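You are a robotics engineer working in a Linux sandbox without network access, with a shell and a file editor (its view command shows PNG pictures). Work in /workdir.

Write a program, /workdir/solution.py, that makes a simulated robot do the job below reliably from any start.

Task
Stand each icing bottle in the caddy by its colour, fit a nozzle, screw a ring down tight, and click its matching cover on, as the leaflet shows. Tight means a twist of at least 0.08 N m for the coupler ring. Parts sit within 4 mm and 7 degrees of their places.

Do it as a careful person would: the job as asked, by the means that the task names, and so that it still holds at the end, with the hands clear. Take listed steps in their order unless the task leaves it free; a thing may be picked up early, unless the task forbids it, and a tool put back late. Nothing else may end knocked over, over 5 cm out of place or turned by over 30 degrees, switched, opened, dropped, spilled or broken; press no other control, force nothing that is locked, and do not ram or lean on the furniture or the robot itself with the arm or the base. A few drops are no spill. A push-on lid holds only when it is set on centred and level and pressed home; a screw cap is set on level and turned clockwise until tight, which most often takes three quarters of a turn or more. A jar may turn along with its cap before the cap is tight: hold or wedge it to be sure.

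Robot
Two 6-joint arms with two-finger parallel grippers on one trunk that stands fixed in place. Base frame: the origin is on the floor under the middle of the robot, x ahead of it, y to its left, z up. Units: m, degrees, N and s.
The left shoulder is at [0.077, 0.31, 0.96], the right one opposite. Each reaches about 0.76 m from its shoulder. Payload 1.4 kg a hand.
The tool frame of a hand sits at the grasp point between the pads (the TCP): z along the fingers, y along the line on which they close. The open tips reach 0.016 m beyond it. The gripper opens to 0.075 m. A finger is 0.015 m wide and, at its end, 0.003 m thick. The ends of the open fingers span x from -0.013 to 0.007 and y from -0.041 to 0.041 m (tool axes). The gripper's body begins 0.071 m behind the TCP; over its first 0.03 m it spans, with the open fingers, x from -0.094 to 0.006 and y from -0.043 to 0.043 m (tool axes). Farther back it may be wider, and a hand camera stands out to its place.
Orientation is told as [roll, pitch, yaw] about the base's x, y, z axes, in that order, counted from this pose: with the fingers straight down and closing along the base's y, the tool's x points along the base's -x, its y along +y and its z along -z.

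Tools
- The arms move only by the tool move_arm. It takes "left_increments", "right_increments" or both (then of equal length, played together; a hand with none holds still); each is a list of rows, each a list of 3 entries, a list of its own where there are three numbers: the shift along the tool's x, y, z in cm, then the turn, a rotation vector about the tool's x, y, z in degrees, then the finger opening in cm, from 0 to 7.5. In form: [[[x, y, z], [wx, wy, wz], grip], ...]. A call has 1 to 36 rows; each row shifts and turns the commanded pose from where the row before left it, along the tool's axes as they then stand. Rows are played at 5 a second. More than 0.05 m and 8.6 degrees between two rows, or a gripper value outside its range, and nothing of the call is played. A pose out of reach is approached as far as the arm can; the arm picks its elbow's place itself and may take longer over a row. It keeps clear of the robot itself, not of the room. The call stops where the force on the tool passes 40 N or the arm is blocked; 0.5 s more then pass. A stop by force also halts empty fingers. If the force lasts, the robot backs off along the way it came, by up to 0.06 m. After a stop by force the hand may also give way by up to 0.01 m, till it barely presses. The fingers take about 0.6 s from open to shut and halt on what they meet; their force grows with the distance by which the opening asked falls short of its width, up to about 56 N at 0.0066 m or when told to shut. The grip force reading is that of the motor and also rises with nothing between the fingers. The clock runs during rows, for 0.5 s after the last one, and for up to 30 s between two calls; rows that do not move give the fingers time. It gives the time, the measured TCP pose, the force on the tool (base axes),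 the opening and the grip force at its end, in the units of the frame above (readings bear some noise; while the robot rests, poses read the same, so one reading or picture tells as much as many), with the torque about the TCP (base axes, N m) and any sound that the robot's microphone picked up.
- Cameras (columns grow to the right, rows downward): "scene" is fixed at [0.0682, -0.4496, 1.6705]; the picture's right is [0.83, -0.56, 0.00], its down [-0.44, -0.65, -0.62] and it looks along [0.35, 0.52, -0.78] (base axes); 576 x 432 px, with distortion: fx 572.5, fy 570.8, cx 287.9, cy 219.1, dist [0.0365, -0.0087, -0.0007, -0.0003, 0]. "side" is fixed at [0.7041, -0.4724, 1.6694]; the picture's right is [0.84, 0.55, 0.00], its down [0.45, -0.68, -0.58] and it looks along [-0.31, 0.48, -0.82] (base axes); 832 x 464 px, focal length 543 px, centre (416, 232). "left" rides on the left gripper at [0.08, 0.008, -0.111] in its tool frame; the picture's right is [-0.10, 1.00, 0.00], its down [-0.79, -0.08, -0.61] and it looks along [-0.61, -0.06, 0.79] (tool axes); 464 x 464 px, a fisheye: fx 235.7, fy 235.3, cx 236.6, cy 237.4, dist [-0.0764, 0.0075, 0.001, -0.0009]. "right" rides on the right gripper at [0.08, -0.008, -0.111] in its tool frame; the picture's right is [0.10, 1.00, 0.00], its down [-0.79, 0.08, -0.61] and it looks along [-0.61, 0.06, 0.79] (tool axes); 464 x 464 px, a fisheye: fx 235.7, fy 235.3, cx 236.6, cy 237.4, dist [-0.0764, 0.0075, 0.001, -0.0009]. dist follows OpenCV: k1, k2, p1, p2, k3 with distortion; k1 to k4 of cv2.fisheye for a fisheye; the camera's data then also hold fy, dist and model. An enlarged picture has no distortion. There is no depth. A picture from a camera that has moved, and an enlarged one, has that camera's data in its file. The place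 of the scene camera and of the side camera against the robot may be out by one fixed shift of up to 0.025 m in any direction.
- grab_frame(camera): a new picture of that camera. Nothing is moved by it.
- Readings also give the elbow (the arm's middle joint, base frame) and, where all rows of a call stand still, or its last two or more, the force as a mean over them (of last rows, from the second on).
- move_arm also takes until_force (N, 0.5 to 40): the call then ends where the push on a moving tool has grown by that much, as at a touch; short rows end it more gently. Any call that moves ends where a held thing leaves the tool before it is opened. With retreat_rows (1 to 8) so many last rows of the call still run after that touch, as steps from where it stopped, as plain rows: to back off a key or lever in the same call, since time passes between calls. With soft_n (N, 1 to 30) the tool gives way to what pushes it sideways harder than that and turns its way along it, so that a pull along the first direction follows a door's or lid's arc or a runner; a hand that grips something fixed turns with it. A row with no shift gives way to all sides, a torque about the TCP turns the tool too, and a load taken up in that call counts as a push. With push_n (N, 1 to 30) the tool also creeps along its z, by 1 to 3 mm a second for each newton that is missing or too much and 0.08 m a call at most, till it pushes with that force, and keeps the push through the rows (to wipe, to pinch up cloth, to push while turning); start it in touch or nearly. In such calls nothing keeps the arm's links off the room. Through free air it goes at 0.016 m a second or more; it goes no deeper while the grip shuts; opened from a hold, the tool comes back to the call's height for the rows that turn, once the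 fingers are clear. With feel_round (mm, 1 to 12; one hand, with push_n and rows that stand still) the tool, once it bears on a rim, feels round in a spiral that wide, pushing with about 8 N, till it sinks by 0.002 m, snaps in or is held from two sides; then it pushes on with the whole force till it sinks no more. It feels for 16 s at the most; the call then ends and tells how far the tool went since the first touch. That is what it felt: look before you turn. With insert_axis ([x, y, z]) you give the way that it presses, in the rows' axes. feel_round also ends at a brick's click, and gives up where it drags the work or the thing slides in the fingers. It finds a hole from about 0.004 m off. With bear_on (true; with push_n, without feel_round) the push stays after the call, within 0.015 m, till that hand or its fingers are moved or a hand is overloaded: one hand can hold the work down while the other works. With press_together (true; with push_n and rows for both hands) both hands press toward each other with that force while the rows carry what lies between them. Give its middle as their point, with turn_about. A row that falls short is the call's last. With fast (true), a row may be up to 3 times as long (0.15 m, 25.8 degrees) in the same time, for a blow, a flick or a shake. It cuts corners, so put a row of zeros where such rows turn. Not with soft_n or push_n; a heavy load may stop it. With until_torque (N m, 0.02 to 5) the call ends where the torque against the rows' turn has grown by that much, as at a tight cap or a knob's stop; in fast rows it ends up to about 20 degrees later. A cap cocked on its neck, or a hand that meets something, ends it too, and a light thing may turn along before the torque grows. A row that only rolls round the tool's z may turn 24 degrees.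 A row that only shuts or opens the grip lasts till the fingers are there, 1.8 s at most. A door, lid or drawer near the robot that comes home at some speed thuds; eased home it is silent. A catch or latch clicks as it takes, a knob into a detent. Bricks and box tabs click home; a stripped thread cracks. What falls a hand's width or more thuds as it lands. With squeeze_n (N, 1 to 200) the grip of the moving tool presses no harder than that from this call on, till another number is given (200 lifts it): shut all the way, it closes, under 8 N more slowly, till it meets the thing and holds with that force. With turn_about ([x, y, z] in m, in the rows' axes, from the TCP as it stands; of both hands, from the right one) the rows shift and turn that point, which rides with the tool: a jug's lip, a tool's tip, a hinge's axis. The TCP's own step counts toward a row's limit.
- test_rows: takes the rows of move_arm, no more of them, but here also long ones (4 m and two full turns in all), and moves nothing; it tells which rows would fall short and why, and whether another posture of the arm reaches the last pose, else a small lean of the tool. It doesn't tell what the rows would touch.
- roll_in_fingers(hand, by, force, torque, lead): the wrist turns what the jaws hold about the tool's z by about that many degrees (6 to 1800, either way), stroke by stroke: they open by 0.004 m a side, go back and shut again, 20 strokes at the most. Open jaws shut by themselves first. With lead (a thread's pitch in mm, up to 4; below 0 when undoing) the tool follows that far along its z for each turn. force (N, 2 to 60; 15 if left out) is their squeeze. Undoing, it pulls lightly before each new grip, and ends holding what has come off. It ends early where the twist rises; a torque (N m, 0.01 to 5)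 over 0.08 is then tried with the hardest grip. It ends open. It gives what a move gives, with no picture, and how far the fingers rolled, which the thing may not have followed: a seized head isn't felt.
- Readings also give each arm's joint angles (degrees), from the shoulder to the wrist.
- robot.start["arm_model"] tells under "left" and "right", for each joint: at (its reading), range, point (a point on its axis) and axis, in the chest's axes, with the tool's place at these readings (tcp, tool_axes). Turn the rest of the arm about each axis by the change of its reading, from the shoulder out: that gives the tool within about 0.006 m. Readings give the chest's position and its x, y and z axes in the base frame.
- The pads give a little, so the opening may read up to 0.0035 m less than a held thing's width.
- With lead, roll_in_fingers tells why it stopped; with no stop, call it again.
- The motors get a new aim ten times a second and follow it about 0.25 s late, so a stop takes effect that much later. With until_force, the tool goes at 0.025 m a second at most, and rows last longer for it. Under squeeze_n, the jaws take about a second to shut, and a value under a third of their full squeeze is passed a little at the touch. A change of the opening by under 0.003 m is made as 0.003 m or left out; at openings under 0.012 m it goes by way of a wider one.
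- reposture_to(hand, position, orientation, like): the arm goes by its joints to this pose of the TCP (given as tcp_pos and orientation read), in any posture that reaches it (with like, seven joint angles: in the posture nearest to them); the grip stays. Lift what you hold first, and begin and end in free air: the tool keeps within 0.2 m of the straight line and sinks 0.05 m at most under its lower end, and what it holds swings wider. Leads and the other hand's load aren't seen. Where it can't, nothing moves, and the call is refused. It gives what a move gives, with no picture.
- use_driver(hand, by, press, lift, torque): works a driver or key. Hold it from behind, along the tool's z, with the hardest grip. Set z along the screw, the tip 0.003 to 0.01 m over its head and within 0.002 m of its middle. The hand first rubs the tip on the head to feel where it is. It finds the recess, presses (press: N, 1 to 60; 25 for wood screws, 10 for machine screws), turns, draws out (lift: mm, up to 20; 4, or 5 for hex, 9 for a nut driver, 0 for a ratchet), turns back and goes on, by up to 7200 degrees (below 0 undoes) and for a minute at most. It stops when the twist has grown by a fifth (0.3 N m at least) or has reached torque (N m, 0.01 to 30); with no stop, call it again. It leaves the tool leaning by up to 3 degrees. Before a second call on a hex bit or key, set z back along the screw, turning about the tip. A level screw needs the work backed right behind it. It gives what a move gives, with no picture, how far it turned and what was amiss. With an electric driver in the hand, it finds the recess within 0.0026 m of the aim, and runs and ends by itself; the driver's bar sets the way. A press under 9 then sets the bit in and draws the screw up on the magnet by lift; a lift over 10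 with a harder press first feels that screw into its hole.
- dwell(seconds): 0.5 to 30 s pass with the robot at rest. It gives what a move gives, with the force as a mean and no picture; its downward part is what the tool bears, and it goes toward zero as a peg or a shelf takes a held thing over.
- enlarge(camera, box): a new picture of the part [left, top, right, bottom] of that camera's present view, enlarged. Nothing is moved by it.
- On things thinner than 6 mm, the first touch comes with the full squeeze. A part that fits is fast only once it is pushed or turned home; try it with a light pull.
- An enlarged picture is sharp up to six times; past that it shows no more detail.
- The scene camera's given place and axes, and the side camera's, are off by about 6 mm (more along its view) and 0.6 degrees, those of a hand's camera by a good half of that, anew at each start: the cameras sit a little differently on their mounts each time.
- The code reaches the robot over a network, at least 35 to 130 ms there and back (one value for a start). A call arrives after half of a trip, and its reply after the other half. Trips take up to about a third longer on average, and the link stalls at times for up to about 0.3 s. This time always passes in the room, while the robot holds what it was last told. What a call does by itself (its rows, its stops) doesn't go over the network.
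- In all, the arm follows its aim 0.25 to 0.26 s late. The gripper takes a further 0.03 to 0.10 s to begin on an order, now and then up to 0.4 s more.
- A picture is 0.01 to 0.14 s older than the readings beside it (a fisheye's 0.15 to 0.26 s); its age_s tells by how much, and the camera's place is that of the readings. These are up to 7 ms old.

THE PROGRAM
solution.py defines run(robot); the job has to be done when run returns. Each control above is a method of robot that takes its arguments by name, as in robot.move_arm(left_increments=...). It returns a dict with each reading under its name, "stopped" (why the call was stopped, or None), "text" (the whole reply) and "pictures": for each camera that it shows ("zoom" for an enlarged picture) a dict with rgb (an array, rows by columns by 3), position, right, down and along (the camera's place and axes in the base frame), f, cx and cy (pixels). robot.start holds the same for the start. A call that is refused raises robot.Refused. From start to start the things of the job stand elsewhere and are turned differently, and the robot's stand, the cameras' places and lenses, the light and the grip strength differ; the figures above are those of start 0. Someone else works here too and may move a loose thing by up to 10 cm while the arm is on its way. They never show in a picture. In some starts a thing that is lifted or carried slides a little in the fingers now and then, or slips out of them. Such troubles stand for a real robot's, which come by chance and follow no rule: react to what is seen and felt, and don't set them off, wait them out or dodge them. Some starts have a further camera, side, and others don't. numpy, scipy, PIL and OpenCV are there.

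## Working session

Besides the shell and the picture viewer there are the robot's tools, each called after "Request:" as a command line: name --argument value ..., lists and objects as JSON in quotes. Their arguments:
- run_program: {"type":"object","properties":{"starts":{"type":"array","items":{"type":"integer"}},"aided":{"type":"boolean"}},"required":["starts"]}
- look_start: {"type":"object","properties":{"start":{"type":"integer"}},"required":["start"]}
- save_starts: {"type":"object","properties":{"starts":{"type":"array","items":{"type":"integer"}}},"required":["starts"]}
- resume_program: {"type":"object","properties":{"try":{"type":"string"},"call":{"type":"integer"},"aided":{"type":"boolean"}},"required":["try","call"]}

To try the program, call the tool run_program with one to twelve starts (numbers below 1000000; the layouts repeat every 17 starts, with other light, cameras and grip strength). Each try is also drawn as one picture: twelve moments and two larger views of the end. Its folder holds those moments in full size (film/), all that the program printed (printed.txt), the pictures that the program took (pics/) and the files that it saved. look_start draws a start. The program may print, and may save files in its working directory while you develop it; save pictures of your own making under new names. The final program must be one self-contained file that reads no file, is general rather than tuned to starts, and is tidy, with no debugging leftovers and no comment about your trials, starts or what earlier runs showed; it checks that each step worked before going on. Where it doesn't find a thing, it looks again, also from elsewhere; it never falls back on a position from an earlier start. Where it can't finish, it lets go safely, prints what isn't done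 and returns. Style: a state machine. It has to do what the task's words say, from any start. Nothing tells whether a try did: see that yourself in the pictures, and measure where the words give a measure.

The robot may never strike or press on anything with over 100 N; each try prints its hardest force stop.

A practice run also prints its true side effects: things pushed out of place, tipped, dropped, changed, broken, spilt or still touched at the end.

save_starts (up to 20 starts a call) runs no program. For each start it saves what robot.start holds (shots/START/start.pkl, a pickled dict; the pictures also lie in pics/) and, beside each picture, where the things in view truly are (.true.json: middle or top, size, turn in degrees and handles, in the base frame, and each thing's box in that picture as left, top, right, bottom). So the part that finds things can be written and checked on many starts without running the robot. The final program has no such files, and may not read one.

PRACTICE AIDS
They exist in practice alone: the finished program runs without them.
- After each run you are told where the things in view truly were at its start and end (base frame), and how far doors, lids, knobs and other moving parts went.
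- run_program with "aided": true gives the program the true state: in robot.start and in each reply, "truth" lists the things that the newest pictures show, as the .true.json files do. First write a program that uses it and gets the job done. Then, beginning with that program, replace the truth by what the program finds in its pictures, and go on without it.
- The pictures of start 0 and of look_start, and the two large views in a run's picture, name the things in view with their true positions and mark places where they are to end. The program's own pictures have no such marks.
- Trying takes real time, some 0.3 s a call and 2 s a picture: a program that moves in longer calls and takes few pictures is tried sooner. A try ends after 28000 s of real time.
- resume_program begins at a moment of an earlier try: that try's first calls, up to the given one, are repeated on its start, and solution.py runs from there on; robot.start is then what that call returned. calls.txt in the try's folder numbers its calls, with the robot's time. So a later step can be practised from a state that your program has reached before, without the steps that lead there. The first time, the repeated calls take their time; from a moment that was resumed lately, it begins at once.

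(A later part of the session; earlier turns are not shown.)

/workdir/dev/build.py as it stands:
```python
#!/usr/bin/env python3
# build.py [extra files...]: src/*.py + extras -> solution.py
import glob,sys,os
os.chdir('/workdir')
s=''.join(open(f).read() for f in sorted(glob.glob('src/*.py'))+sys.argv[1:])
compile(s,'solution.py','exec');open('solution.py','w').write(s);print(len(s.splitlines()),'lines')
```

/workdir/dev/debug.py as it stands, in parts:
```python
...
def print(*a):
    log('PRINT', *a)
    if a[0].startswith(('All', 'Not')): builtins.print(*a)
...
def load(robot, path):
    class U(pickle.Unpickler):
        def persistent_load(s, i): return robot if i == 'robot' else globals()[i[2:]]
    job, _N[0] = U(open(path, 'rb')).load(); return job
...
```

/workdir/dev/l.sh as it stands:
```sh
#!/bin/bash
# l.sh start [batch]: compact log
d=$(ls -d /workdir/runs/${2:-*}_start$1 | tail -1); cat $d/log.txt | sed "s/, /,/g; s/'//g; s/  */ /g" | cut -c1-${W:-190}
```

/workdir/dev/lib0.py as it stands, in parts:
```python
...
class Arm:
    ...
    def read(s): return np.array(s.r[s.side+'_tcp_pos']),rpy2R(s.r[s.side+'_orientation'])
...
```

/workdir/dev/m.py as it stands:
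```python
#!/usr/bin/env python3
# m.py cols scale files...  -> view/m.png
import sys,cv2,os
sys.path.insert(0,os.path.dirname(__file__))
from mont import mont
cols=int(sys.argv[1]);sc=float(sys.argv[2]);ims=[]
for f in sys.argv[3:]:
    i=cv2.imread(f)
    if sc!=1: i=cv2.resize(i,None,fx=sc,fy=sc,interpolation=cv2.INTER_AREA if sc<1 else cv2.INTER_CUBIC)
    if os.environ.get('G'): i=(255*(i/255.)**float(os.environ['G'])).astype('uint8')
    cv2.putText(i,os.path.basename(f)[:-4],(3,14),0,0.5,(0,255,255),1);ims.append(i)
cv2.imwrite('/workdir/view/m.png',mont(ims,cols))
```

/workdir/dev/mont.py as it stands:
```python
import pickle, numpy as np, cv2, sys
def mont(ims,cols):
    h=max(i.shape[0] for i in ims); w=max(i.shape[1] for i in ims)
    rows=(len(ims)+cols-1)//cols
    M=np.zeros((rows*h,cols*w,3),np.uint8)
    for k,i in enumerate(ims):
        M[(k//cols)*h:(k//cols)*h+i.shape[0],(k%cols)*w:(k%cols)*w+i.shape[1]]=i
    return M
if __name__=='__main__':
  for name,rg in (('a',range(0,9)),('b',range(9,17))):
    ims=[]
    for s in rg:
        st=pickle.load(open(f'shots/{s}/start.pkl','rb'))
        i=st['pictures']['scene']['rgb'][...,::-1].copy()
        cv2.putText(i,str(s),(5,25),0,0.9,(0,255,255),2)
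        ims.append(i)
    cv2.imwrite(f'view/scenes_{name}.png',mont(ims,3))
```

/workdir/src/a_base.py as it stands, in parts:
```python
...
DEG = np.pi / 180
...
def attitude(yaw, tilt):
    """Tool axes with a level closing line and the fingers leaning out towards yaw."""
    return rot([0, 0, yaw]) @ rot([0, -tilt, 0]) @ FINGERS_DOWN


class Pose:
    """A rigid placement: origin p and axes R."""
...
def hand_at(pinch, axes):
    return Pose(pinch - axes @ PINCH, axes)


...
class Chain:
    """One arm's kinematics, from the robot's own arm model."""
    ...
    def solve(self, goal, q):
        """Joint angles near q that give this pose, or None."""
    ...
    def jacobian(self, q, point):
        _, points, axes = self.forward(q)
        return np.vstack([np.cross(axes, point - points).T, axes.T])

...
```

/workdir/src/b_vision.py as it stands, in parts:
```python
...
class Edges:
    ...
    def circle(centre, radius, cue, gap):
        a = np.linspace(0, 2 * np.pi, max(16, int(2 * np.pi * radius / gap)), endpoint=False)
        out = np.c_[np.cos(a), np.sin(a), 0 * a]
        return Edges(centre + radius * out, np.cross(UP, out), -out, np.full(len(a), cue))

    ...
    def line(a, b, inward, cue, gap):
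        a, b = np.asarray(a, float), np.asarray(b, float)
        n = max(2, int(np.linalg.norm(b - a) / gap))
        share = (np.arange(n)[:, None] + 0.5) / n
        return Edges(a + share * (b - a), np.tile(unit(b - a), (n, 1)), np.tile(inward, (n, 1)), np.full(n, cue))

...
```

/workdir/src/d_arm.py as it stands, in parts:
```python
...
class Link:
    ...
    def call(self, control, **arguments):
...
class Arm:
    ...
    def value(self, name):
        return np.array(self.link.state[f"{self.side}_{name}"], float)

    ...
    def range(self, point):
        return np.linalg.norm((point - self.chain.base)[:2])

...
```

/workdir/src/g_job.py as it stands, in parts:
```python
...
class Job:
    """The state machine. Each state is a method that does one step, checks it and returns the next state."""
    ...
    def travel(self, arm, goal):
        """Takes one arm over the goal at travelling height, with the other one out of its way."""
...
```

```bash
cd /workdir && cat > dev/plot.py <<'E'
import cv2,numpy as np
def panel(series,title,w=300,h=240,xl=None,yl=None):
    im=np.full((h,w,3),255,np.uint8)
    X=np.concatenate([s[0] for s in series]);Y=np.concatenate([s[1] for s in series])
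    xl=xl or (X.min()-1e-9,X.max()+1e-9);yl=yl or (Y.min()-1e-9,Y.max()+1e-9)
    fx=lambda x:int(30+(x-xl[0])/(xl[1]-xl[0])*(w-36));fy=lambda y:int(h-18-(y-yl[0])/(yl[1]-yl[0])*(h-36))
    cv2.line(im,(fx(0),18),(fx(0),h-18),(200,200,200));cv2.line(im,(30,fy(0)),(w,fy(0)),(200,200,200))
    cols=[(200,0,0),(0,0,220),(0,150,0),(160,0,160),(0,140,200),(90,90,90)]
    for k,s in enumerate(series):
        pts=[(fx(x),fy(y)) for x,y in zip(s[0],s[1])]
        for p in pts: cv2.circle(im,p,1,cols[k%6],-1)
        if len(s)>2: cv2.polylines(im,[np.array(pts)],False,cols[k%6])
    for t,p in ((title,(30,12)),(f'{xl[0]:.3g}',(30,h-4)),(f'{xl[1]:.3g}',(w-40,h-4)),(f'{yl[0]:.3g}',(0,h-20)),(f'{yl[1]:.3g}',(0,28))): cv2.putText(im,t,p,0,.38,(0,0,0),1,cv2.LINE_AA)
    return im
def show(panels,cols):
    while len(panels)%cols: panels.append(np.full_like(panels[0],255))
    cv2.imwrite('/workdir/view/m.png',np.vstack([np.hstack(panels[i:i+cols]) for i in range(0,len(panels),cols)]))
E
cat > dev/k1.py <<'E'
import sys,glob,pickle
sys.path.insert(0,'/workdir/dev');from plot import *
exec(open('/workdir/src/a_base.py').read())
np.set_printoptions(precision=2,suppress=True,linewidth=200)
def data(d):
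    s=int(d.split('start')[1])%17;st=pickle.load(open(f'/workdir/shots/{s}/start.pkl','rb'));ch={k:Chain(st['arm_model'][k],np.array(st['chest position'])) for k in('left','right')}
    out=[]
    for n,side,q,cp,cR,rp,rR,F,T in pickle.load(open(d+'/rec.pkl','rb')):
        c=ch[side];qr=c.solve(Pose(rp,rR),q);qc=c.solve(Pose(cp,cR),q)
        if qc is None or qr is None: continue
        out.append((n,side,qr,qc,c.jacobian(qr,rp).T@np.r_[F,T],q))
    return out
if __name__=='__main__':
  P=[]
  for r,d in enumerate(sys.argv[1:3]):
    D=data(d);pr=[(a,b) for a,b in zip(D,D[1:]) if a[1]==b[1]]
    dq=np.array([b[2]-a[2] for a,b in pr]);tau=np.array([b[4] for a,b in pr]);lag=np.array([b[2]-b[3] for a,b in pr]);L=np.array([b[1]=='left' for a,b in pr])
    P+=[panel([(np.arcsinh(dq[m,j]/DEG/.2),tau[m,j]) for m in (L,~L)],f'J{j} tau vs asinh(dq/.2deg)') for j in range(6)]
    P+=[panel([(lag[m,j]/DEG,tau[m,j]) for m in (L,~L)],f'J{j} tau vs lag deg') for j in range(6)]
  show(P,6)
E
python3 dev/k1.py runs/018_start13 runs/018_start6
```

```text
(no output)
```

View /workdir/view/m.png

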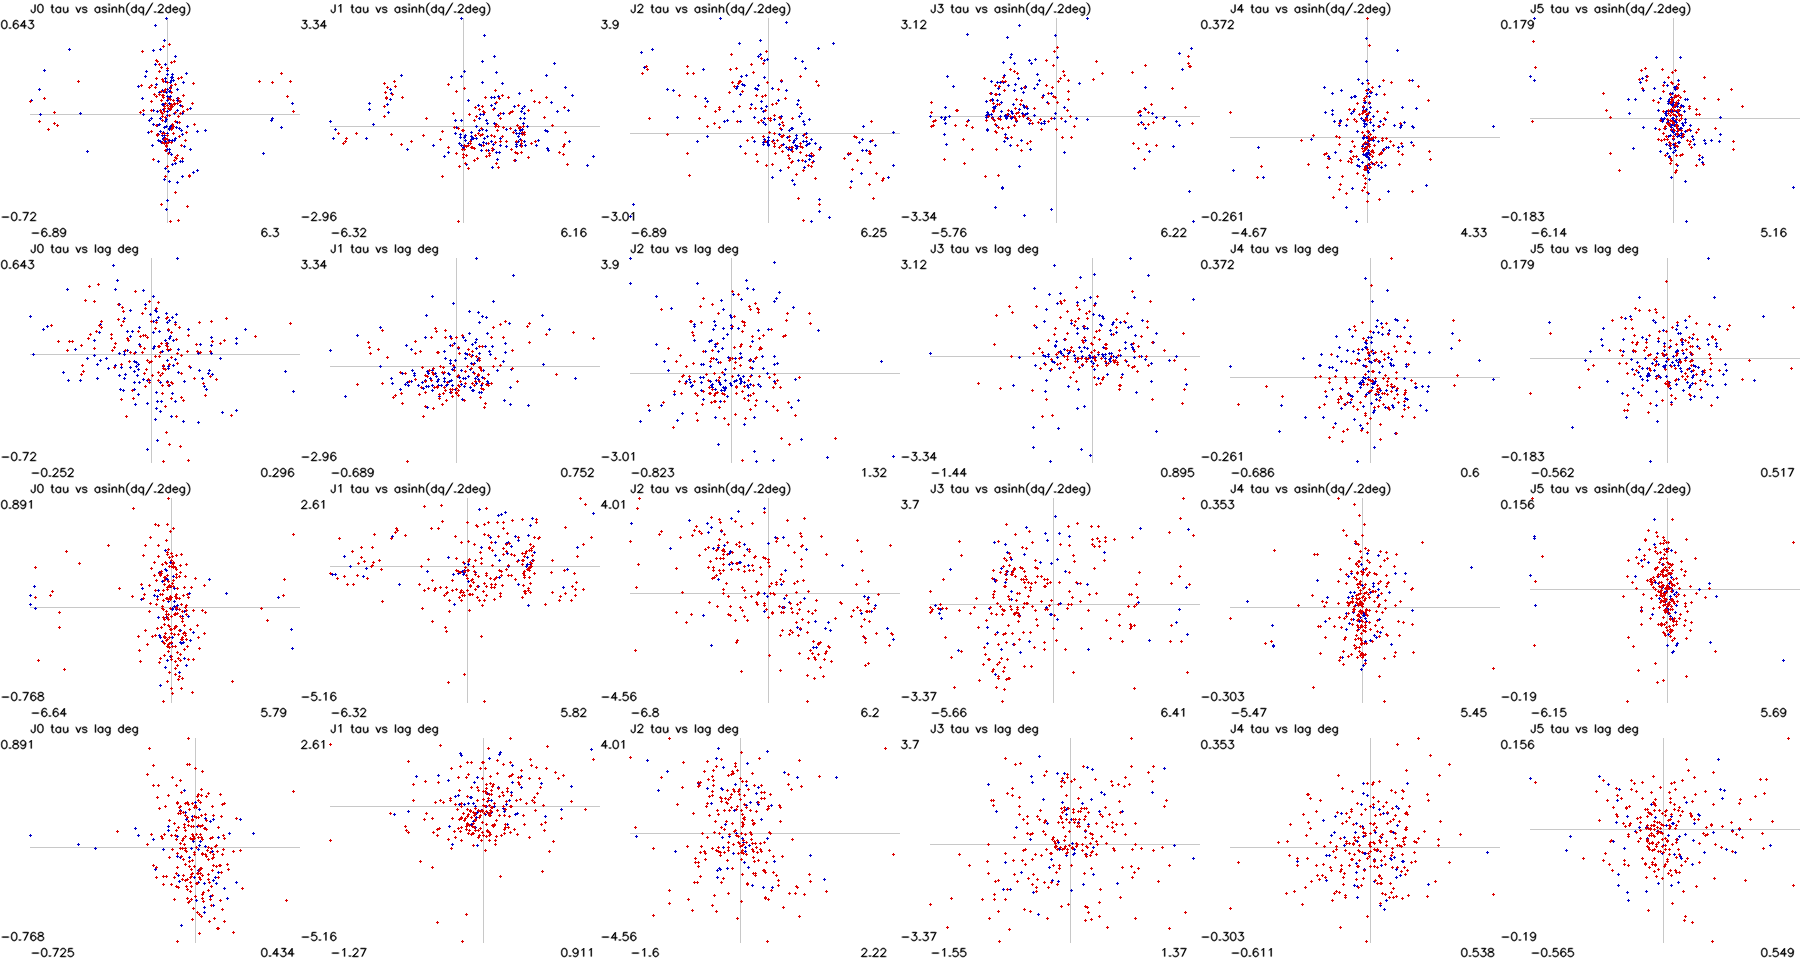

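```bash
cd /workdir && cat > dev/e5.py <<'E'
def run(robot):
    job = Job(robot); w = job.world; arm = w.right; R = []
    def step(tag, shift, n=1, rest=0, **o):
        rows = [[(arm.read.R.T @ np.array(shift) * 0.1 / n).tolist(), [0, 0, 0], 3.0]] * n + [[[0, 0, 0], [0, 0, 0], 3.0]] * rest
        r = w.link.call('move_arm', right_increments=rows, **o)
        R.append((tag, np.array(shift, float), arm.q.copy(), arm.read.p, arm.read.R, arm.value('force'), arm.value('wrist_torque'), r['clock'], r['text']))
    for reach, tilt in ((0.64, 40), (0.45, 16)):
        arm.grip = .03
        arm.command = arm.read
        job.travel(arm, hand_at(np.array([0.06 + reach, -0.3, 0.93]), attitude(0, tilt * DEG)))
        for k in range(3): step('zero', [0, 0, 0])
        for ax in (2, 0, 1):
            for sg in (-1, 1):
                for k in range(8): step(f'ax{ax}', np.eye(3)[ax] * sg * 1.0)
        for k in range(3): step('zero', [0, 0, 0])
        for rep in range(2):
            for sg in (-1, 1):
                for k in range(5): step('z4', [0, 0, 4 * sg])
        for rep in range(3):
            for sg in (-1, 1):
                step('z20', [0, 0, 20 * sg], n=10); step('zero', [0, 0, 0])
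        for rep in range(3):
            for sg in (-1, 1):
                step('z20f', [0, 0, 20 * sg], n=2); step('zero', [0, 0, 0])
    pickle.dump(R, open('fine.pkl', 'wb'))
E
python3 dev/build.py dev/debug.py dev/e5.py
```

```text
1999 lines
```

Request:
run_program --starts '[6]'

```text
start 6: the program ran to its end; ended at 182 s after 199 calls; force stops 0; side effects: none; picture: runs/019_start6/film.png
truly, at the start (base frame, m): bottle caddy middle [0.612, -0.049, 0.754], turned -85.0 degrees; pink icing bottle middle [0.445, 0.134, 0.787], turned -55.0 degrees; piping nozzle middle [0.413, -0.244, 0.76], turned -92.0 degrees; yellow icing bottle middle [0.515, 0.173, 0.787], turned 25.0 degrees; piping nozzle middle [0.464, -0.247, 0.76], turned -92.0 degrees; green icing bottle middle [0.419, -0.029, 0.787], turned -94.0 degrees; piping nozzle middle [0.515, -0.249, 0.76], turned -92.0 degrees; blue icing bottle middle [0.623, 0.228, 0.787], turned -109.0 degrees; piping nozzle middle [0.566, -0.251, 0.76], turned -92.0 degrees; coupler ring middle [0.411, -0.294, 0.752], turned -92.0 degrees; pink nozzle cover middle [0.511, -0.348, 0.754], turned -92.0 degrees; coupler ring middle [0.462, -0.296, 0.752], turned -92.0 degrees; yellow nozzle cover middle [0.409, -0.344, 0.754], turned -92.0 degrees; coupler ring middle [0.513, -0.299, 0.752], turned -92.0 degrees; green nozzle cover middle [0.562, -0.351, 0.754], turned -92.0 degrees; coupler ring middle [0.564, -0.301, 0.752], turned -92.0 degrees
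truly, at the end (base frame, m): bottle caddy middle [0.612, -0.049, 0.754], turned -85.0 degrees; pink icing bottle middle [0.445, 0.134, 0.787], turned -55.0 degrees; piping nozzle middle [0.413, -0.244, 0.76], turned -92.0 degrees; yellow icing bottle middle [0.515, 0.173, 0.787], turned 25.0 degrees; piping nozzle middle [0.464, -0.247, 0.76], turned -92.0 degrees; green icing bottle middle [0.419, -0.029, 0.787], turned -94.0 degrees; piping nozzle middle [0.515, -0.249, 0.76], turned -92.0 degrees; blue icing bottle middle [0.623, 0.228, 0.787], turned -109.0 degrees; piping nozzle middle [0.566, -0.251, 0.76], turned -92.0 degrees; coupler ring middle [0.411, -0.294, 0.752], turned -92.0 degrees; pink nozzle cover middle [0.511, -0.348, 0.754], turned -92.0 degrees; coupler ring middle [0.462, -0.296, 0.752], turned -92.0 degrees; yellow nozzle cover middle [0.409, -0.344, 0.754], turned -92.0 degrees; coupler ring middle [0.513, -0.299, 0.752], turned -92.0 degrees; green nozzle cover middle [0.562, -0.351, 0.754], turned -92.0 degrees; coupler ring middle [0.564, -0.301, 0.752], turned -92.0 degrees
```

```bash
cd /workdir && cat > dev/k2.py <<'E'
import sys,glob,pickle
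sys.path.insert(0,'/workdir/dev');from plot import *
exec(open('/workdir/src/a_base.py').read())
np.set_printoptions(precision=2,suppress=True,linewidth=200)
st=pickle.load(open(f'/workdir/shots/6/start.pkl','rb'));c=Chain(st['arm_model']['right'],np.array(st['chest position']))
R=pickle.load(open(sys.argv[1],'rb'));P=[]
print(R[5][8])
for S in (R[:len(R)//2],R[len(R)//2:]):
    cmd=np.cumsum([r[1] for r in S],0);p=np.array([r[3] for r in S])*1e3;p-=p[0];F=np.array([r[5] for r in S]);n=np.arange(len(S))
    qr=np.array([c.solve(Pose(r[3],r[4]),r[2]) for r in S]);qc=np.array([c.solve(Pose(S[0][3]+d*1e-3,S[0][4]),S[0][2]) for d in cmd])
    tau=np.array([c.jacobian(q,r[3]).T@np.r_[r[5],r[6]] for q,r in zip(qr,S)])
    P+=[panel([(n,(p-cmd)[:,a],1) for a in range(3)]+[(n,cmd.sum(1)/5,1)],'lag xyz (b,r,g), cmd/5',900,240),panel([(n,F[:,a],1) for a in range(3)],'F',900,240)]
    P+=[panel([(n,(qr-qc)[:,a]/DEG,1) for a in (1,2,3)],'q lag 1,2,3',900,240),panel([(n,tau[:,a],1) for a in (1,2,3)],'tau',900,240)]
show(P,2)
E
python3 dev/k2.py runs/019_start6/fine.pkl
```

```text
clock: 11.2
left_tcp_pos: [0.2461, 0.4603, 0.9729]
left_orientation: [-0.1, -7.7, 0.3]
left_force: [1.5, 1.3, 0.9]
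left_wrist_torque: [0.03, 0.03, 0.0]
left_opening: 0.0751
left_gripper_force: 0.0
left_joint angles: [-37.8, -3.9, 0.0, 109.0, 68.8, 85.3, -37.2]
left_elbow: [0.062, 0.3009, 1.2231]
right_tcp_pos: [0.6901, -0.2993, 0.9329]
right_orientation: [0.0, -44.6, 0.1]
right_force: [7.7, 0.3, 1.0]
right_wrist_torque: [0.0, 0.08, 0.04]
right_opening: 0.0303
right_gripper_force: 0.0
right_joint angles: [0.1, 57.4, 0.0, 38.9, 39.1, 90.0, 0.0]
right_elbow: [0.3019, -0.3002, 1.1019]
right joints allow a turn about the tool's z of: [120.0, -120.0]
chest position: [-0.0, 0.0, 0.9599]
chest axes: [[1.0, 0.0, 0.0], [0.0, 1.0, 0.0], [0.0, 0.0, 1.0]]
```

View /workdir/view/m.png

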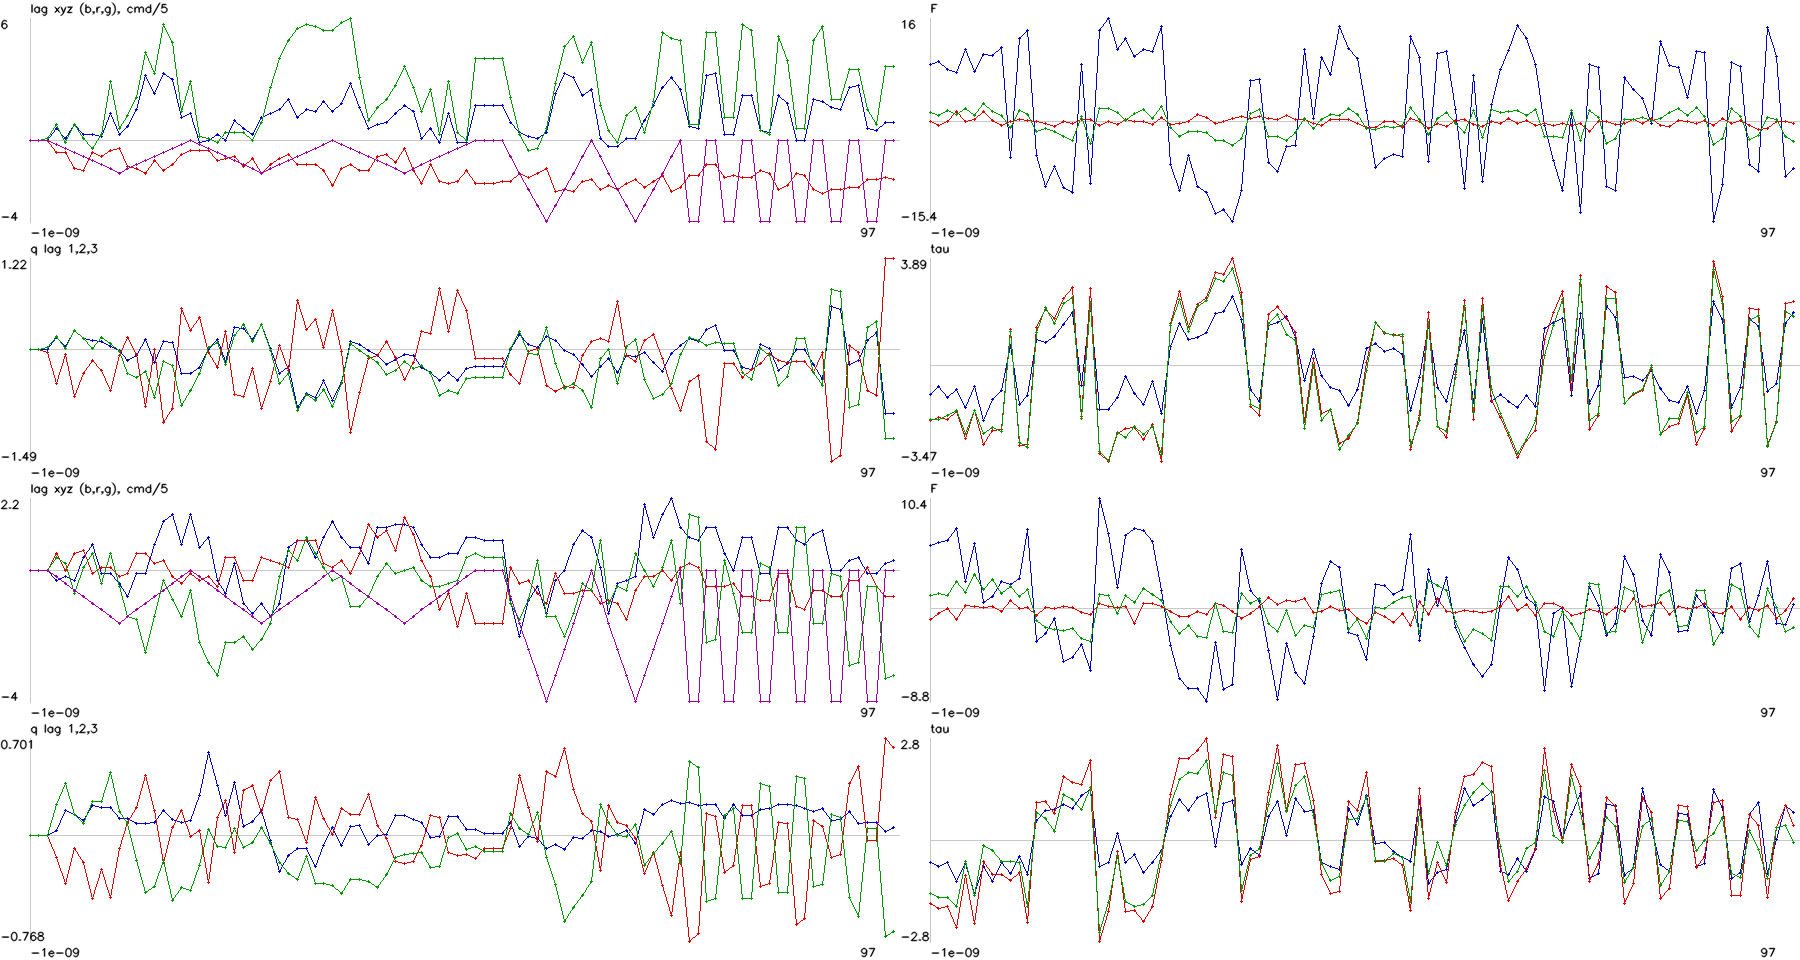

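```bash
cd /workdir && cat > dev/k3.py <<'E'
import sys,glob,pickle
exec(open('/workdir/src/a_base.py').read())
np.set_printoptions(precision=2,suppress=True,linewidth=200,floatmode='fixed',sign=' ')
st=pickle.load(open(f'/workdir/shots/6/start.pkl','rb'));c=Chain(st['arm_model']['right'],np.array(st['chest position']))
R=pickle.load(open(sys.argv[1],'rb'));S=R[:len(R)//2]
cmd=np.cumsum([r[1] for r in S],0)
qr=np.array([c.solve(Pose(r[3],r[4]),r[2]) for r in S]);qc=np.array([c.solve(Pose(S[0][3]+d*1e-3,S[0][4]),S[0][2]) for d in cmd])
for k in range(2,70):
    print(S[k][0],'dcmd',((qc[k]-qc[k-1])/DEG)[1:4],'dq',((S[k][2]-S[k-1][2])/DEG).round(1),'dp',(S[k][3]-S[k-1][3])*1e3,'F',S[k][5][[0,2]].round(0), round(S[k][7]-S[k-1][7],1))
E
python3 dev/k3.py runs/019_start6/fine.pkl | sed 's/0 / /g;s/0\]/]/g'
```

```text
zero dcmd [ 0.0  0.0  0.0] dq [ 0.0  0.0  0.0  0.0  0.0  0.0] dp [ 0.0  0.0  0.1] F [ 8.0  2.0] 0.7
ax2 dcmd [-0.07  0.37 -0.3] dq [-0.1  0.0  0.1 -0.2  0.0  0.0] dp [ 0.6 -0.6 -0.3] F [ 8.0  1.0] 0.8
ax2 dcmd [-0.06  0.35 -0.29] dq [ 0.0 -0.2  0.8 -0.5  0.0  0.0] dp [-0.5  0.0 -1.9] F [ 11.0   2.0] 0.7
ax2 dcmd [-0.06  0.35 -0.29] dq [ 0.0  0.0  0.0 -0.1  0.0  0.0] dp [ 0.7 -0.8 -0.1] F [ 8.0  1.0] 0.8
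ax2 dcmd [-0.06  0.34 -0.28] dq [ 0.0 -0.1  0.6 -0.4  0.0  0.0] dp [-0.5 -0.1 -1.7] F [ 10.0   3.0] 0.7
ax2 dcmd [-0.06  0.34 -0.28] dq [ 0.0  0.0  0.2 -0.2  0.0  0.0] dp [ 0.0  0.9 -1.5] F [ 10.0   2.0] 0.8
ax2 dcmd [-0.05  0.33 -0.28] dq [ 0.0 -0.2  0.7 -0.5  0.0  0.0] dp [-0.1 -0.2 -0.3] F [ 11.0   1.0] 0.7
ax2 dcmd [-0.05  0.33 -0.27] dq [ 0.0  0.1 -0.4  0.0  0.0  0.0] dp [ 1.1  0.3  1.6] F [-5.0 -1.0] 0.8
ax2 dcmd [-0.05  0.32 -0.27] dq [ 0.0 -0.2  0.9 -0.5  0.0  0.0] dp [-1.0  0.1 -3.3] F [ 13.0   2.0] 0.8
ax2 dcmd [ 0.05 -0.32  0.27] dq [ 0.0 -0.1 -0.1  0.0  0.0  0.0] dp [ 0.4 -0.9  1.6] F [ 14.0   1.0] 0.7
ax2 dcmd [ 0.05 -0.33  0.27] dq [ 0.0  0.1 -0.5  0.2  0.0  0.0] dp [ 0.8 -0.1  1.9] F [-5.0 -1.0] 0.8
ax2 dcmd [ 0.05 -0.33  0.28] dq [-0.1  0.2 -0.9  0.3  0.0  0.0] dp [ 1.7 -0.2  3.2] F [-10.0  -1.0] 0.7
ax2 dcmd [ 0.06 -0.34  0.28] dq [ 0.1  0.0  0.0  0.2  0.0  0.0] dp [-0.9  0.6  0.0] F [-7.0 -2.0] 0.8
ax2 dcmd [ 0.06 -0.34  0.28] dq [-0.1  0.0 -0.7  0.4  0.0  0.0] dp [ 1.0 -0.5  3.4] F [-10.0  -2.0] 0.7
ax2 dcmd [ 0.06 -0.35  0.29] dq [ 0.1  0.0  0.0  0.1  0.0  0.0] dp [-0.3  0.3  0.1] F [-11.0  -3.0] 0.8
ax2 dcmd [ 0.06 -0.35  0.29] dq [ 0.0 -0.2  0.5  0.1  0.0  0.0] dp [-1.9  0.5 -2.4] F [ 9.0  1.0] 0.7
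ax2 dcmd [ 0.07 -0.37  0.3] dq [ 0.0  0.1 -0.6  0.4  0.0  0.0] dp [ 0.2  0.2  2.5] F [-10.0  -3.0] 0.8
ax dcmd [-0.51  0.96 -0.45] dq [ 0.1 -0.3  1.0 -0.1  0.0  0.0] dp [-2.4  0.0 -2.7] F [ 14.0   2.0] 0.7
ax dcmd [-0.49  0.92 -0.43] dq [-0.1 -0.5  0.7 -0.3  0.0  0.0] dp [-0.9  0.0 -0.1] F [ 16.0   2.0] 0.8
ax dcmd [-0.48  0.89 -0.42] dq [ 0.0 -0.3  0.7 -0.3  0.0  0.0] dp [-0.7 -0.5 -0.2] F [ 11.0   2.0] 0.7
ax dcmd [-0.46  0.87 -0.4] dq [ 0.0 -0.6  1.0 -0.5  0.0  0.0] dp [-1.3  0.1  0.5] F [ 13.0   0.0] 0.8
ax dcmd [-0.45  0.84 -0.39] dq [ 0.0  0.0  0.0  0.0  0.0  0.0] dp [ 0.0  0.1  0.0] F [ 10.0   1.0] 0.8
ax dcmd [-0.44  0.82 -0.38] dq [ 0.0 -0.6  1.2 -0.5  0.0  0.0] dp [-1.4 -0.5  0.0] F [ 11.0   2.0] 0.7
ax dcmd [-0.43  0.8 -0.37] dq [ 0.0 -0.5  0.9 -0.4  0.0  0.0] dp [-1.3  0.4 -0.4] F [ 11.0   1.0] 0.7
ax dcmd [-0.41  0.76 -0.35] dq [ 0.0 -0.1  0.1  0.0  0.0  0.0] dp [-0.2 -0.7  0.9] F [ 15.0   2.0] 0.8
ax dcmd [ 0.41 -0.76  0.35] dq [ 0.0  0.0 -0.3 -0.1  0.0  0.0] dp [ 1.2  0.4  1.7] F [-7.0 -1.0] 0.8
ax dcmd [ 0.43 -0.8  0.37] dq [ 0.0  0.2 -0.4  0.0  0.0  0.0] dp [ 1.2  0.3  1.4] F [-10.0  -2.0] 0.7
ax dcmd [ 0.44 -0.82  0.38] dq [ 0.0  0.3 -0.8  0.2  0.0  0.0] dp [ 1.5  0.2  0.9] F [-5.0 -1.0] 0.8
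ax dcmd [ 0.45 -0.84  0.39] dq [ 0.0  0.1 -0.2  0.2  0.0  0.0] dp [ 0.1 -0.5  0.6] F [-10.0  -2.0] 0.7
ax dcmd [ 0.46 -0.87  0.4] dq [ 0.0  0.6 -1.3  0.5  0.0  0.0] dp [ 1.4  0.0  0.2] F [-11.0  -2.0] 0.8
ax dcmd [ 0.48 -0.89  0.42] dq [ 0.0  0.4 -0.6  0.3  0.0  0.0] dp [ 0.9  0.0 -0.1] F [-14.0  -3.0] 0.7
ax dcmd [ 0.49 -0.92  0.43] dq [-0.1  0.7 -1.3  0.6  0.0  0.0] dp [ 1.5 -0.3 -0.2] F [-14.0  -3.0] 0.8
ax dcmd [ 0.51 -0.96  0.45] dq [ 0.0  0.3 -0.6  0.3 -0.1  0.0] dp [ 0.5 -0.7  0.0] F [-15.0  -4.0] 0.7
ax1 dcmd [-0.0  0.0 -0.0] dq [ 0.0  0.2 -0.4  0.2  0.1  0.0] dp [ 0.4 -0.2  0.4] F [-10.0  -2.0] 0.8
ax1 dcmd [-0.0  0.0 -0.0] dq [-0.1  0.5 -1.0  0.5 -0.1  0.0] dp [ 1.0 -0.8  0.2] F [ 6.0  1.0] 0.7
ax1 dcmd [-0.0  0.0 -0.0] dq [-0.1  0.0  0.5  0.0  0.0 -0.1] dp [-1.2 -1.3 -2.9] F [ 6.0  2.0] 0.8
ax1 dcmd [-0.0  0.0 -0.0] dq [-0.1 -0.1  0.5 -0.2  0.0  0.0] dp [-1.0 -1.0 -2.1] F [-6.0 -2.0] 0.7
ax1 dcmd [ 0.01 -0.02  0.01] dq [-0.1  0.0 -0.1  0.0  0.0  0.0] dp [ 0.2 -0.3  0.6] F [-8.0 -2.0] 0.8
ax1 dcmd [ 0.0 -0.01  0.0] dq [-0.1 -0.1  0.0  0.0  0.0  0.0] dp [ 0.1 -0.9  0.4] F [-4.0 -3.0] 0.8
ax1 dcmd [ 0.0 -0.01  0.0] dq [-0.1  0.1 -0.1  0.0  0.0  0.0] dp [ 0.4 -1.4  0.7] F [-4.0 -2.0] 0.7
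ax1 dcmd [ 0.01 -0.01  0.01] dq [ 0.0  0.0 -0.3  0.1  0.0  0.0] dp [ 0.4 -0.3  0.9] F [ 11.0   1.0] 0.9
ax1 dcmd [-0.01  0.01 -0.01] dq [ 0.0  0.1  0.1  0.0  0.0  0.0] dp [-0.3 -0.1 -1.0] F [ 1.0 -1.0] 0.7
ax1 dcmd [-0.0  0.01 -0.0] dq [ 0.0 -0.3  0.6 -0.1  0.0  0.0] dp [-1.3  0.4 -1.2] F [ 10.0   0.0] 0.8
ax1 dcmd [-0.0  0.01 -0.0] dq [ 0.2  0.1 -0.2  0.0  0.0  0.0] dp [ 0.5  1.9  1.1] F [ 7.0  1.0] 0.7
ax1 dcmd [-0.01  0.02 -0.01] dq [ 0.0 -0.2  0.6 -0.3  0.0  0.0] dp [-0.7  0.2 -2.2] F [ 15.0   1.0] 1.0
ax1 dcmd [ 0.0 -0.0  0.0] dq [ 0.1  0.1 -0.5  0.0  0.0  0.0] dp [ 1.4  0.9  2.6] F [ 11.0   2.0] 0.8
ax1 dcmd [ 0.0 -0.0  0.0] dq [ 0.1 -0.1  0.6  0.0  0.0  0.0] dp [-1.4  1.1 -2.5] F [ 10.0   1.0] 0.8
ax1 dcmd [ 0.0 -0.0  0.0] dq [ 0.2  0.0 -0.1  0.0  0.1  0.0] dp [ 0.0  1.5 -0.4] F [ 2.0 -1.0] 0.8
ax1 dcmd [ 0.0 -0.0  0.0] dq [ 0.0  0.2 -0.9  0.2  0.0  0.0] dp [ 1.8  0.4  4.0] F [-7.0 -1.0] 0.7
zero dcmd [ 0.0  0.0  0.0] dq [ 0.0  0.0  0.0  0.0  0.0  0.0] dp [ 0.0  0.0  0.0] F [-6.0 -1.0] 0.8
zero dcmd [ 0.0  0.0  0.0] dq [ 0.0  0.0  0.0  0.0  0.0  0.0] dp [ 0.0  0.0  0.0] F [-5.0 -1.0] 0.7
zero dcmd [ 0.0  0.0  0.0] dq [ 0.0  0.0  0.0  0.0  0.0  0.0] dp [ 0.0  0.1  0.0] F [-5.0 -0.0] 0.8
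z4 dcmd [-0.26  1.41 -1.15] dq [ 0.0 -0.1  1.4 -0.9  0.0  0.0] dp [-0.8  0.0 -5.9] F [ 13.0   2.0] 0.8
z4 dcmd [-0.21  1.32 -1.1] dq [ 0.0 -0.1  1.3 -1.0  0.0  0.0] dp [-0.5  0.4 -5.8] F [ 10.0   0.0] 0.8
z4 dcmd [-0.17  1.23 -1.06] dq [ 0.0 -0.2  1.5 -1.2  0.0  0.1] dp [-0.2 -0.2 -4.8] F [-6.0 -2.0] 0.7
z4 dcmd [-0.13  1.16 -1.03] dq [ 0.0 -0.1  1.1 -0.9  0.0  0.0] dp [-0.1  0.2 -3.9] F [ 11.0   1.0] 0.8
z4 dcmd [-0.09  1.08 -0.99] dq [ 0.1 -0.1  0.8 -0.8  0.0  0.0] dp [ 0.3  0.2 -3.0] F [ 11.0   1.0] 0.7
z4 dcmd [ 0.09 -1.08  0.99] dq [-0.2  0.1 -1.1  0.4 -0.1 -0.1] dp [ 1.9 -1.1  6.2] F [ 2.0 -0.0] 0.8
z4 dcmd [ 0.13 -1.16  1.03] dq [ 0.1  0.1 -1.4  1.0  0.1  0.0] dp [ 1.0  0.1  5.8] F [-10.0  -2.0] 0.7
z4 dcmd [ 0.17 -1.23  1.06] dq [-0.1  0.0 -1.0  1.0 -0.1  0.0] dp [-0.2 -0.1  4.5] F [ 7.0  2.0] 0.8
z4 dcmd [ 0.21 -1.32  1.1] dq [ 0.1  0.2 -1.1  1.1  0.1  0.0] dp [-0.9  0.5  2.7] F [-9.0 -2.0] 0.7
z4 dcmd [ 0.26 -1.41  1.15] dq [ 0.0 -0.1 -1.0  0.8  0.0  0.0] dp [ 0.3  0.1  5.0] F [ 3.0  2.0] 0.8
z4 dcmd [-0.26  1.41 -1.15] dq [ 0.0  0.0  1.2 -0.4  0.0  0.0] dp [-2.4 -0.5 -7.1] F [ 8.0  2.0] 0.8
z4 dcmd [-0.21  1.32 -1.1] dq [ 0.0 -0.2  1.5 -1.1  0.0  0.0] dp [-0.4  0.2 -5.2] F [ 11.0   2.0] 0.7
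z4 dcmd [-0.17  1.23 -1.06] dq [ 0.0 -0.3  1.6 -1.4 -0.1  0.0] dp [ 0.0 -0.2 -4.6] F [ 15.0   2.0] 0.9
z4 dcmd [-0.13  1.16 -1.03] dq [ 0.0  0.0  0.6 -0.6  0.1  0.1] dp [ 0.4  0.3 -2.7] F [ 13.0   1.0] 0.7
z4 dcmd [-0.09  1.08 -0.99] dq [ 0.0  0.0  0.8 -0.8  0.0  0.0] dp [ 0.0  0.2 -3.6] F [ 9.0  2.0] 0.8
z4 dcmd [ 0.09 -1.08  0.99] dq [ 0.0  0.0 -0.4  0.2  0.0 -0.1] dp [ 0.9 -0.4  2.8] F [-1.0 -2.0] 0.7
```

```bash
cd /workdir
W=170 dev/l.sh 13 018 | grep -n -A32 "== fetch.*ring" | head -60; ls runs/018_start13/pics | tail -3
```

```text
608:== fetch real425 (ring,pink) ring (right,tilt,16.0,yaw,-5.5,2.39) 
609-#311 t373.6 r n12 [468.2,-340.0,913.3] F [-5.4,0.2,-1.9] T [-0.04,-0.02,0.05] o 43.9 0.0 lag [0.8,-0.3,0.9]
610- see#312 ring q0.94 sh1.00 n147 d [-0.9,0.5,-0.4] 0.3 own [422.5,-335.9,743.9] lean 0.2 ERR[-5,-4,0] 
611- see#312 ring q0.96 sh1.00 n139 d [0.1,0.0,-0.2] 0.3 own [473.7,-340.1,743.8] lean 0.2 ERR[-5,-5,0] 
612- see#312 pink cover q0.71/0.71 sh1.00 n76 d [-1.2,0.7,4.3] 0.1 own [418.4,-385.9,744.0] lean 0.1 ERR[-7,-5,0] 
613- see#312 green cover q0.79/0.81 sh1.00 n70 d [-0.6,0.2,1.5] 0.2 own [469.4,-390.1,743.9] lean 0.2 ERR[-7,-5,0] 
614-#313 t376.3 r n8 [467.4,-339.0,776.8] F [1.1,0.5,1.2] T [0.01,0.01,0.0] o 43.9 0.1 lag [0.2,0.3,1.6]
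615- see#314 ring q0.85/0.89 sh0.34 n146 d [0.4,-0.4,-0.2] 0.2 own [422.6,-335.8,743.9] lean 0.2 ERR[-5,-4,0] 
616- see#314 ring q0.90 sh1.00 n418 d [0.1,0.1,0.2] 0.1 own [473.7,-340.1,743.9] lean 0.3 ERR[-5,-5,0] 
617-#315 t377.8 r n2 [468.5,-339.5,770.0] F [1.5,-0.4,1.3] T [-0.04,0.07,-0.03] o 43.9 0.0 lag [-0.1,0.3,-0.2]
618-#316 t378.8 r n2 [469.3,-339.6,763.4] F [-5.3,0.1,1.4] T [-0.01,0.03,0.0] o 43.9 0.1 lag [-1.3,0.3,-0.4]
619-#317 t379.8 r n2 [471.4,-340.0,756.5] F [-6.3,-0.1,1.5] T [-0.03,0.06,0.02] o 43.9 0.1 lag [-0.9,-0.1,-0.6]
620- see#318 ring q0.90 sh0.36 n154 d [0.2,-0.8,-0.3] 0.2 own [422.6,-335.9,743.8] lean 0.3 ERR[-5,-4,0] 
621- see#318 ring q0.90 sh1.00 n421 d [0.4,-0.2,-0.4] 0.2 own [473.7,-340.1,743.8] lean 0.2 ERR[-5,-5,0] 
622-#319 t380.9 r n1 [473.6,-340.0,754.9] F [-4.8,0.6,2.6] T [-0.02,0.06,-0.07] o 43.9 0.0 lag [0.6,0.2,0.2]
623-#320 t381.7 r n1 [474.5,-340.0,753.1] F [-0.6,0.1,2.3] T [0.01,0.06,-0.03] o 43.9 0.0 lag [0.7,0.2,0.8]
624-#321 t382.5 r n1 [474.6,-340.3,752.0] F [-2.8,0.8,1.5] T [0.01,-0.03,-0.07] o 43.9 0.2 lag [0.9,-0.2,-0.3]
625-#322 t383.3 r n1 [474.6,-340.4,752.0] F [-2.0,-0.2,1.4] T [0.0,0.04,-0.05] o 43.9 0.0 lag [0.9,-0.2,-0.3]
626-#323 t384.1 r n1 [474.4,-340.7,751.8] F [0.4,0.2,2.3] T [-0.12,0.03,-0.01] o 43.9 0.0 lag [0.7,-0.4,-0.5]
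627-#324 t386.4 r n2 {squeeze_n: 15} [474.2,-341.3,751.9] F [4.6,-1.2,1.9] T [-0.07,0.13,0.04] o 28.4 13.6 lag [-0.1,-0.8,-0.1]
628-#325 t387.8 r n4 [473.1,-341.2,772.0] F [-0.1,0.3,-3.5] T [-0.03,-0.04,0.01] o 28.4 13.3 lag [-0.9,0.2,-1.9]
629- see#326 ring* q0.82/0.82 sh0.77 n331 d [0.5,0.0,-0.2] 0.1 own [1.6,0.1,19.6] lean 0.2 ERR[-5,-5,1] 
630-== carry real449 (ring,pink) ring 
631-#327 t393.1 r n21 [378.5,47.3,913.8] F [-0.7,-0.7,-0.8] T [0.0,0.02,-0.02] o 28.4 12.9 lag [-0.1,1.2,1.9]
632- see#328 ring* q0.62/0.62 sh0.72 n81 d [-0.2,-0.3,0.3] 0.2 own [1.7,0.1,19.6] lean 0.2 ERR[-1,-2,-2] 
633- see#328 caddy q0.94 sh0.44 n95 d [0.6,-0.3,-0.7] 0.1 own [395.9,-52.6,739.6] lean 1.0 ERR[-5,-3,0] 
634- see#328 leaflet q0.92 sh0.47 n25 d [-0.6,0.1,-0.8] 0.2 own [530.5,14.6,740.3] lean 0.4 
635- see#328 pink bottle q0.92 sh0.49 n39 d [0.2,0.0,-0.3] 0.1 own [-100.0,-0.6,8.8] lean 0.3 ERR[-2,-3,0] 
636- see#328 yellow bottle q0.90 sh0.51 n41 d [0.3,0.1,-0.6] 0.0 own [-33.9,-0.4,8.8] lean 0.2 ERR[-3,-3,0] 
637- see#328 green bottle q0.88/0.90 sh0.51 n41 d [0.2,-0.1,-0.7] 0.1 own [31.8,-0.8,8.8] lean 0.3 ERR[-4,-3,1] 
638- see#328 nozzle q0.49/0.59 sh0.99 n75 d [1.4,2.9,-1.6] 1.5 own [0.8,-0.8,83.9] lean 1.3 ERR[-4,-4,0] 
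639- see#328 nozzle q0.39/0.54 sh0.89 n67 d [0.3,0.7,-0.7] 0.6 own [-0.2,-1.2,84.5] lean 1.3 ERR[-5,-3,1] 
640- see#328 nozzle q0.47/0.46 sh0.99 n70 d [0.4,1.0,-0.7] 0.2 own [2.1,-1.6,84.1] lean 0.3 ERR[-2,-4,0] 
--
743:== fetch real502 (ring,yellow) ring (left,tilt,16.0,yaw,-49.7,2.39) 
744-#360 t432.8 r n27 [249.1,-460.4,959.1] F [0.6,-0.1,0.6] T [-0.02,-0.09,0.0] o 43.6 0.1 lag [-1.0,-0.4,-0.4]
745-#361 t436.9 l n17 [273.0,46.9,912.4] F [-2.5,4.4,-0.8] T [-0.01,0.08,-0.03] o 44.2 0.0 lag [-2.9,1.0,0.4]
746- see#362 pink bottle q0.96 sh0.45 n70 d [-0.2,-0.7,0.4] 0.3 own [-100.1,-0.6,8.8] lean 0.3 ERR[-3,-3,0] 
747- see#362 ring q0.96 sh1.00 n138 d [-0.4,-2.0,-1.8] 0.2 own [279.5,40.2,739.8] lean 0.3 ERR[-2,-2,0] 
748-#363 t439.5 l n9 [274.4,44.1,773.2] F [0.2,0.4,1.7] T [0.0,0.02,-0.03] o 44.2 0.0 lag [-0.8,-0.9,2.3]
749- see#364 ring q0.97 sh1.00 n408 d [-0.3,-2.2,-1.7] 0.4 own [279.3,39.9,739.5] lean 0.3 ERR[-3,-2,0] 
750-#365 t440.7 l n2 [276.0,44.0,766.6] F [-0.8,1.1,1.6] T [0.02,0.04,-0.03] o 44.2 0.1 lag [-0.1,0.3,0.5]
751-#366 t441.7 l n2 [277.2,43.0,759.2] F [-2.2,3.5,1.2] T [0.0,0.01,-0.02] o 44.2 0.0 lag [-0.1,0.6,-0.3]
752-#367 t442.7 l n2 [277.9,41.2,752.1] F [-1.7,4.1,1.5] T [0.04,0.1,-0.02] o 44.2 0.0 lag [-0.5,0.2,-0.7]
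753- see#368 ring q0.94 sh1.00 n420 d [0.3,-0.4,-0.4] 0.1 own [279.3,39.9,739.5] lean 0.3 ERR[-3,-2,-1] 
754-#369 t443.7 l n1 [278.6,40.1,750.7] F [-2.7,3.8,2.0] T [0.01,0.07,-0.02] o 44.2 0.0 lag [-0.2,-0.3,0.3]
755-#370 t444.6 l n1 [280.4,39.1,748.1] F [0.2,0.2,1.9] T [0.0,0.06,-0.02] o 44.2 0.1 lag [1.0,-0.7,0.1]
756-#371 t445.4 l n1 [279.8,39.7,747.4] F [-2.7,3.9,2.1] T [-0.03,-0.01,0.1] o 44.2 0.2 lag [0.4,-0.1,-0.6]
757-#372 t447.6 l n2 {squeeze_n: 15} [280.0,39.8,747.0] F [0.8,-0.1,1.0] T [0.0,0.04,-0.01] o 28.1 15.5 lag [0.4,0.1,-0.6]
758-#373 t449.0 l n4 [280.1,40.6,767.9] F [0.2,0.0,-2.2] T [0.0,-0.02,0.02] o 28.1 15.3 lag [0.2,0.8,-1.0]
759- see#374 ring* q0.62/0.62 sh0.76 n324 d [0.1,-0.1,0.7] 1.1 own [1.1,-0.0,19.0] lean 0.9 ERR[-2,-2,0] 
760-== carry real521 (ring,yellow) ring 
761-#375 t452.7 l n13 [389.2,-21.7,913.2] F [-6.0,6.7,-2.2] T [-0.09,-0.02,-0.03] o 28.1 15.6 lag [-1.0,-2.2,1.5]
762- see#376 ring* q0.58/0.56 sh0.72 n79 d [-0.1,-0.0,-0.1] 0.2 own [1.1,-0.0,19.0] lean 0.5 MISSING
763- see#376 caddy q0.91 sh0.58 n112 d [1.5,0.7,-0.4] 0.4 own [396.4,-52.2,739.7] lean 1.0 ERR[-4,-3,0] 
764- see#376 leaflet q1.00 sh0.46 n25 d [-0.7,-0.8,0.3] 0.2 own [530.5,13.4,740.8] lean 0.6 
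765- see#376 pink bottle q0.88/0.90 sh0.53 n40 d [0.4,-0.2,-1.0] 0.1 own [-100.0,-0.6,8.8] lean 0.3 ERR[-3,-3,0] 
766- see#376 yellow bottle q0.92 sh0.49 n38 d [0.2,-0.1,-0.2] 0.0 own [-34.0,-0.4,8.8] lean 0.1 ERR[-3,-3,0] 
767- see#376 green bottle q0.83/0.82 sh0.48 n35 d [-0.3,-0.3,0.5] 0.1 own [31.9,-0.3,8.8] lean 0.3 ERR[-3,-2,1] 
768- see#376 blue bottle q0.78/0.76 sh0.27 n18 d [0.3,-0.2,0.0] 0.1 own [98.1,0.9,8.3] lean 0.7 ERR[-5,-2,0] 
417_left.png
419_zoom.json
419_zoom.png
```

```bash
cd /workdir && ls runs/018_start13/dbg | tail -32 | tr '\n' ' '; cd runs/018_start13/dbg; python3 ../../../dev/m.py 3 0.8 $(ls | awk -F. '$1>=374' | head -9)
```

```text
0268.jpg 0276.jpg 0278.jpg 0280.jpg 0286.jpg 0291.jpg 0293.jpg 0295.jpg 0299.jpg 0310.jpg 0312.jpg 0314.jpg 0318.jpg 0326.jpg 0328.jpg 0330.jpg 0333.jpg 0335.jpg 0338.jpg 0340.jpg 0343.jpg 0345.jpg 0348.jpg 0350.jpg 0354.jpg 0359.jpg 0362.jpg 0364.jpg 0368.jpg 0374.jpg 0376.jpg 0378.jpg 
```

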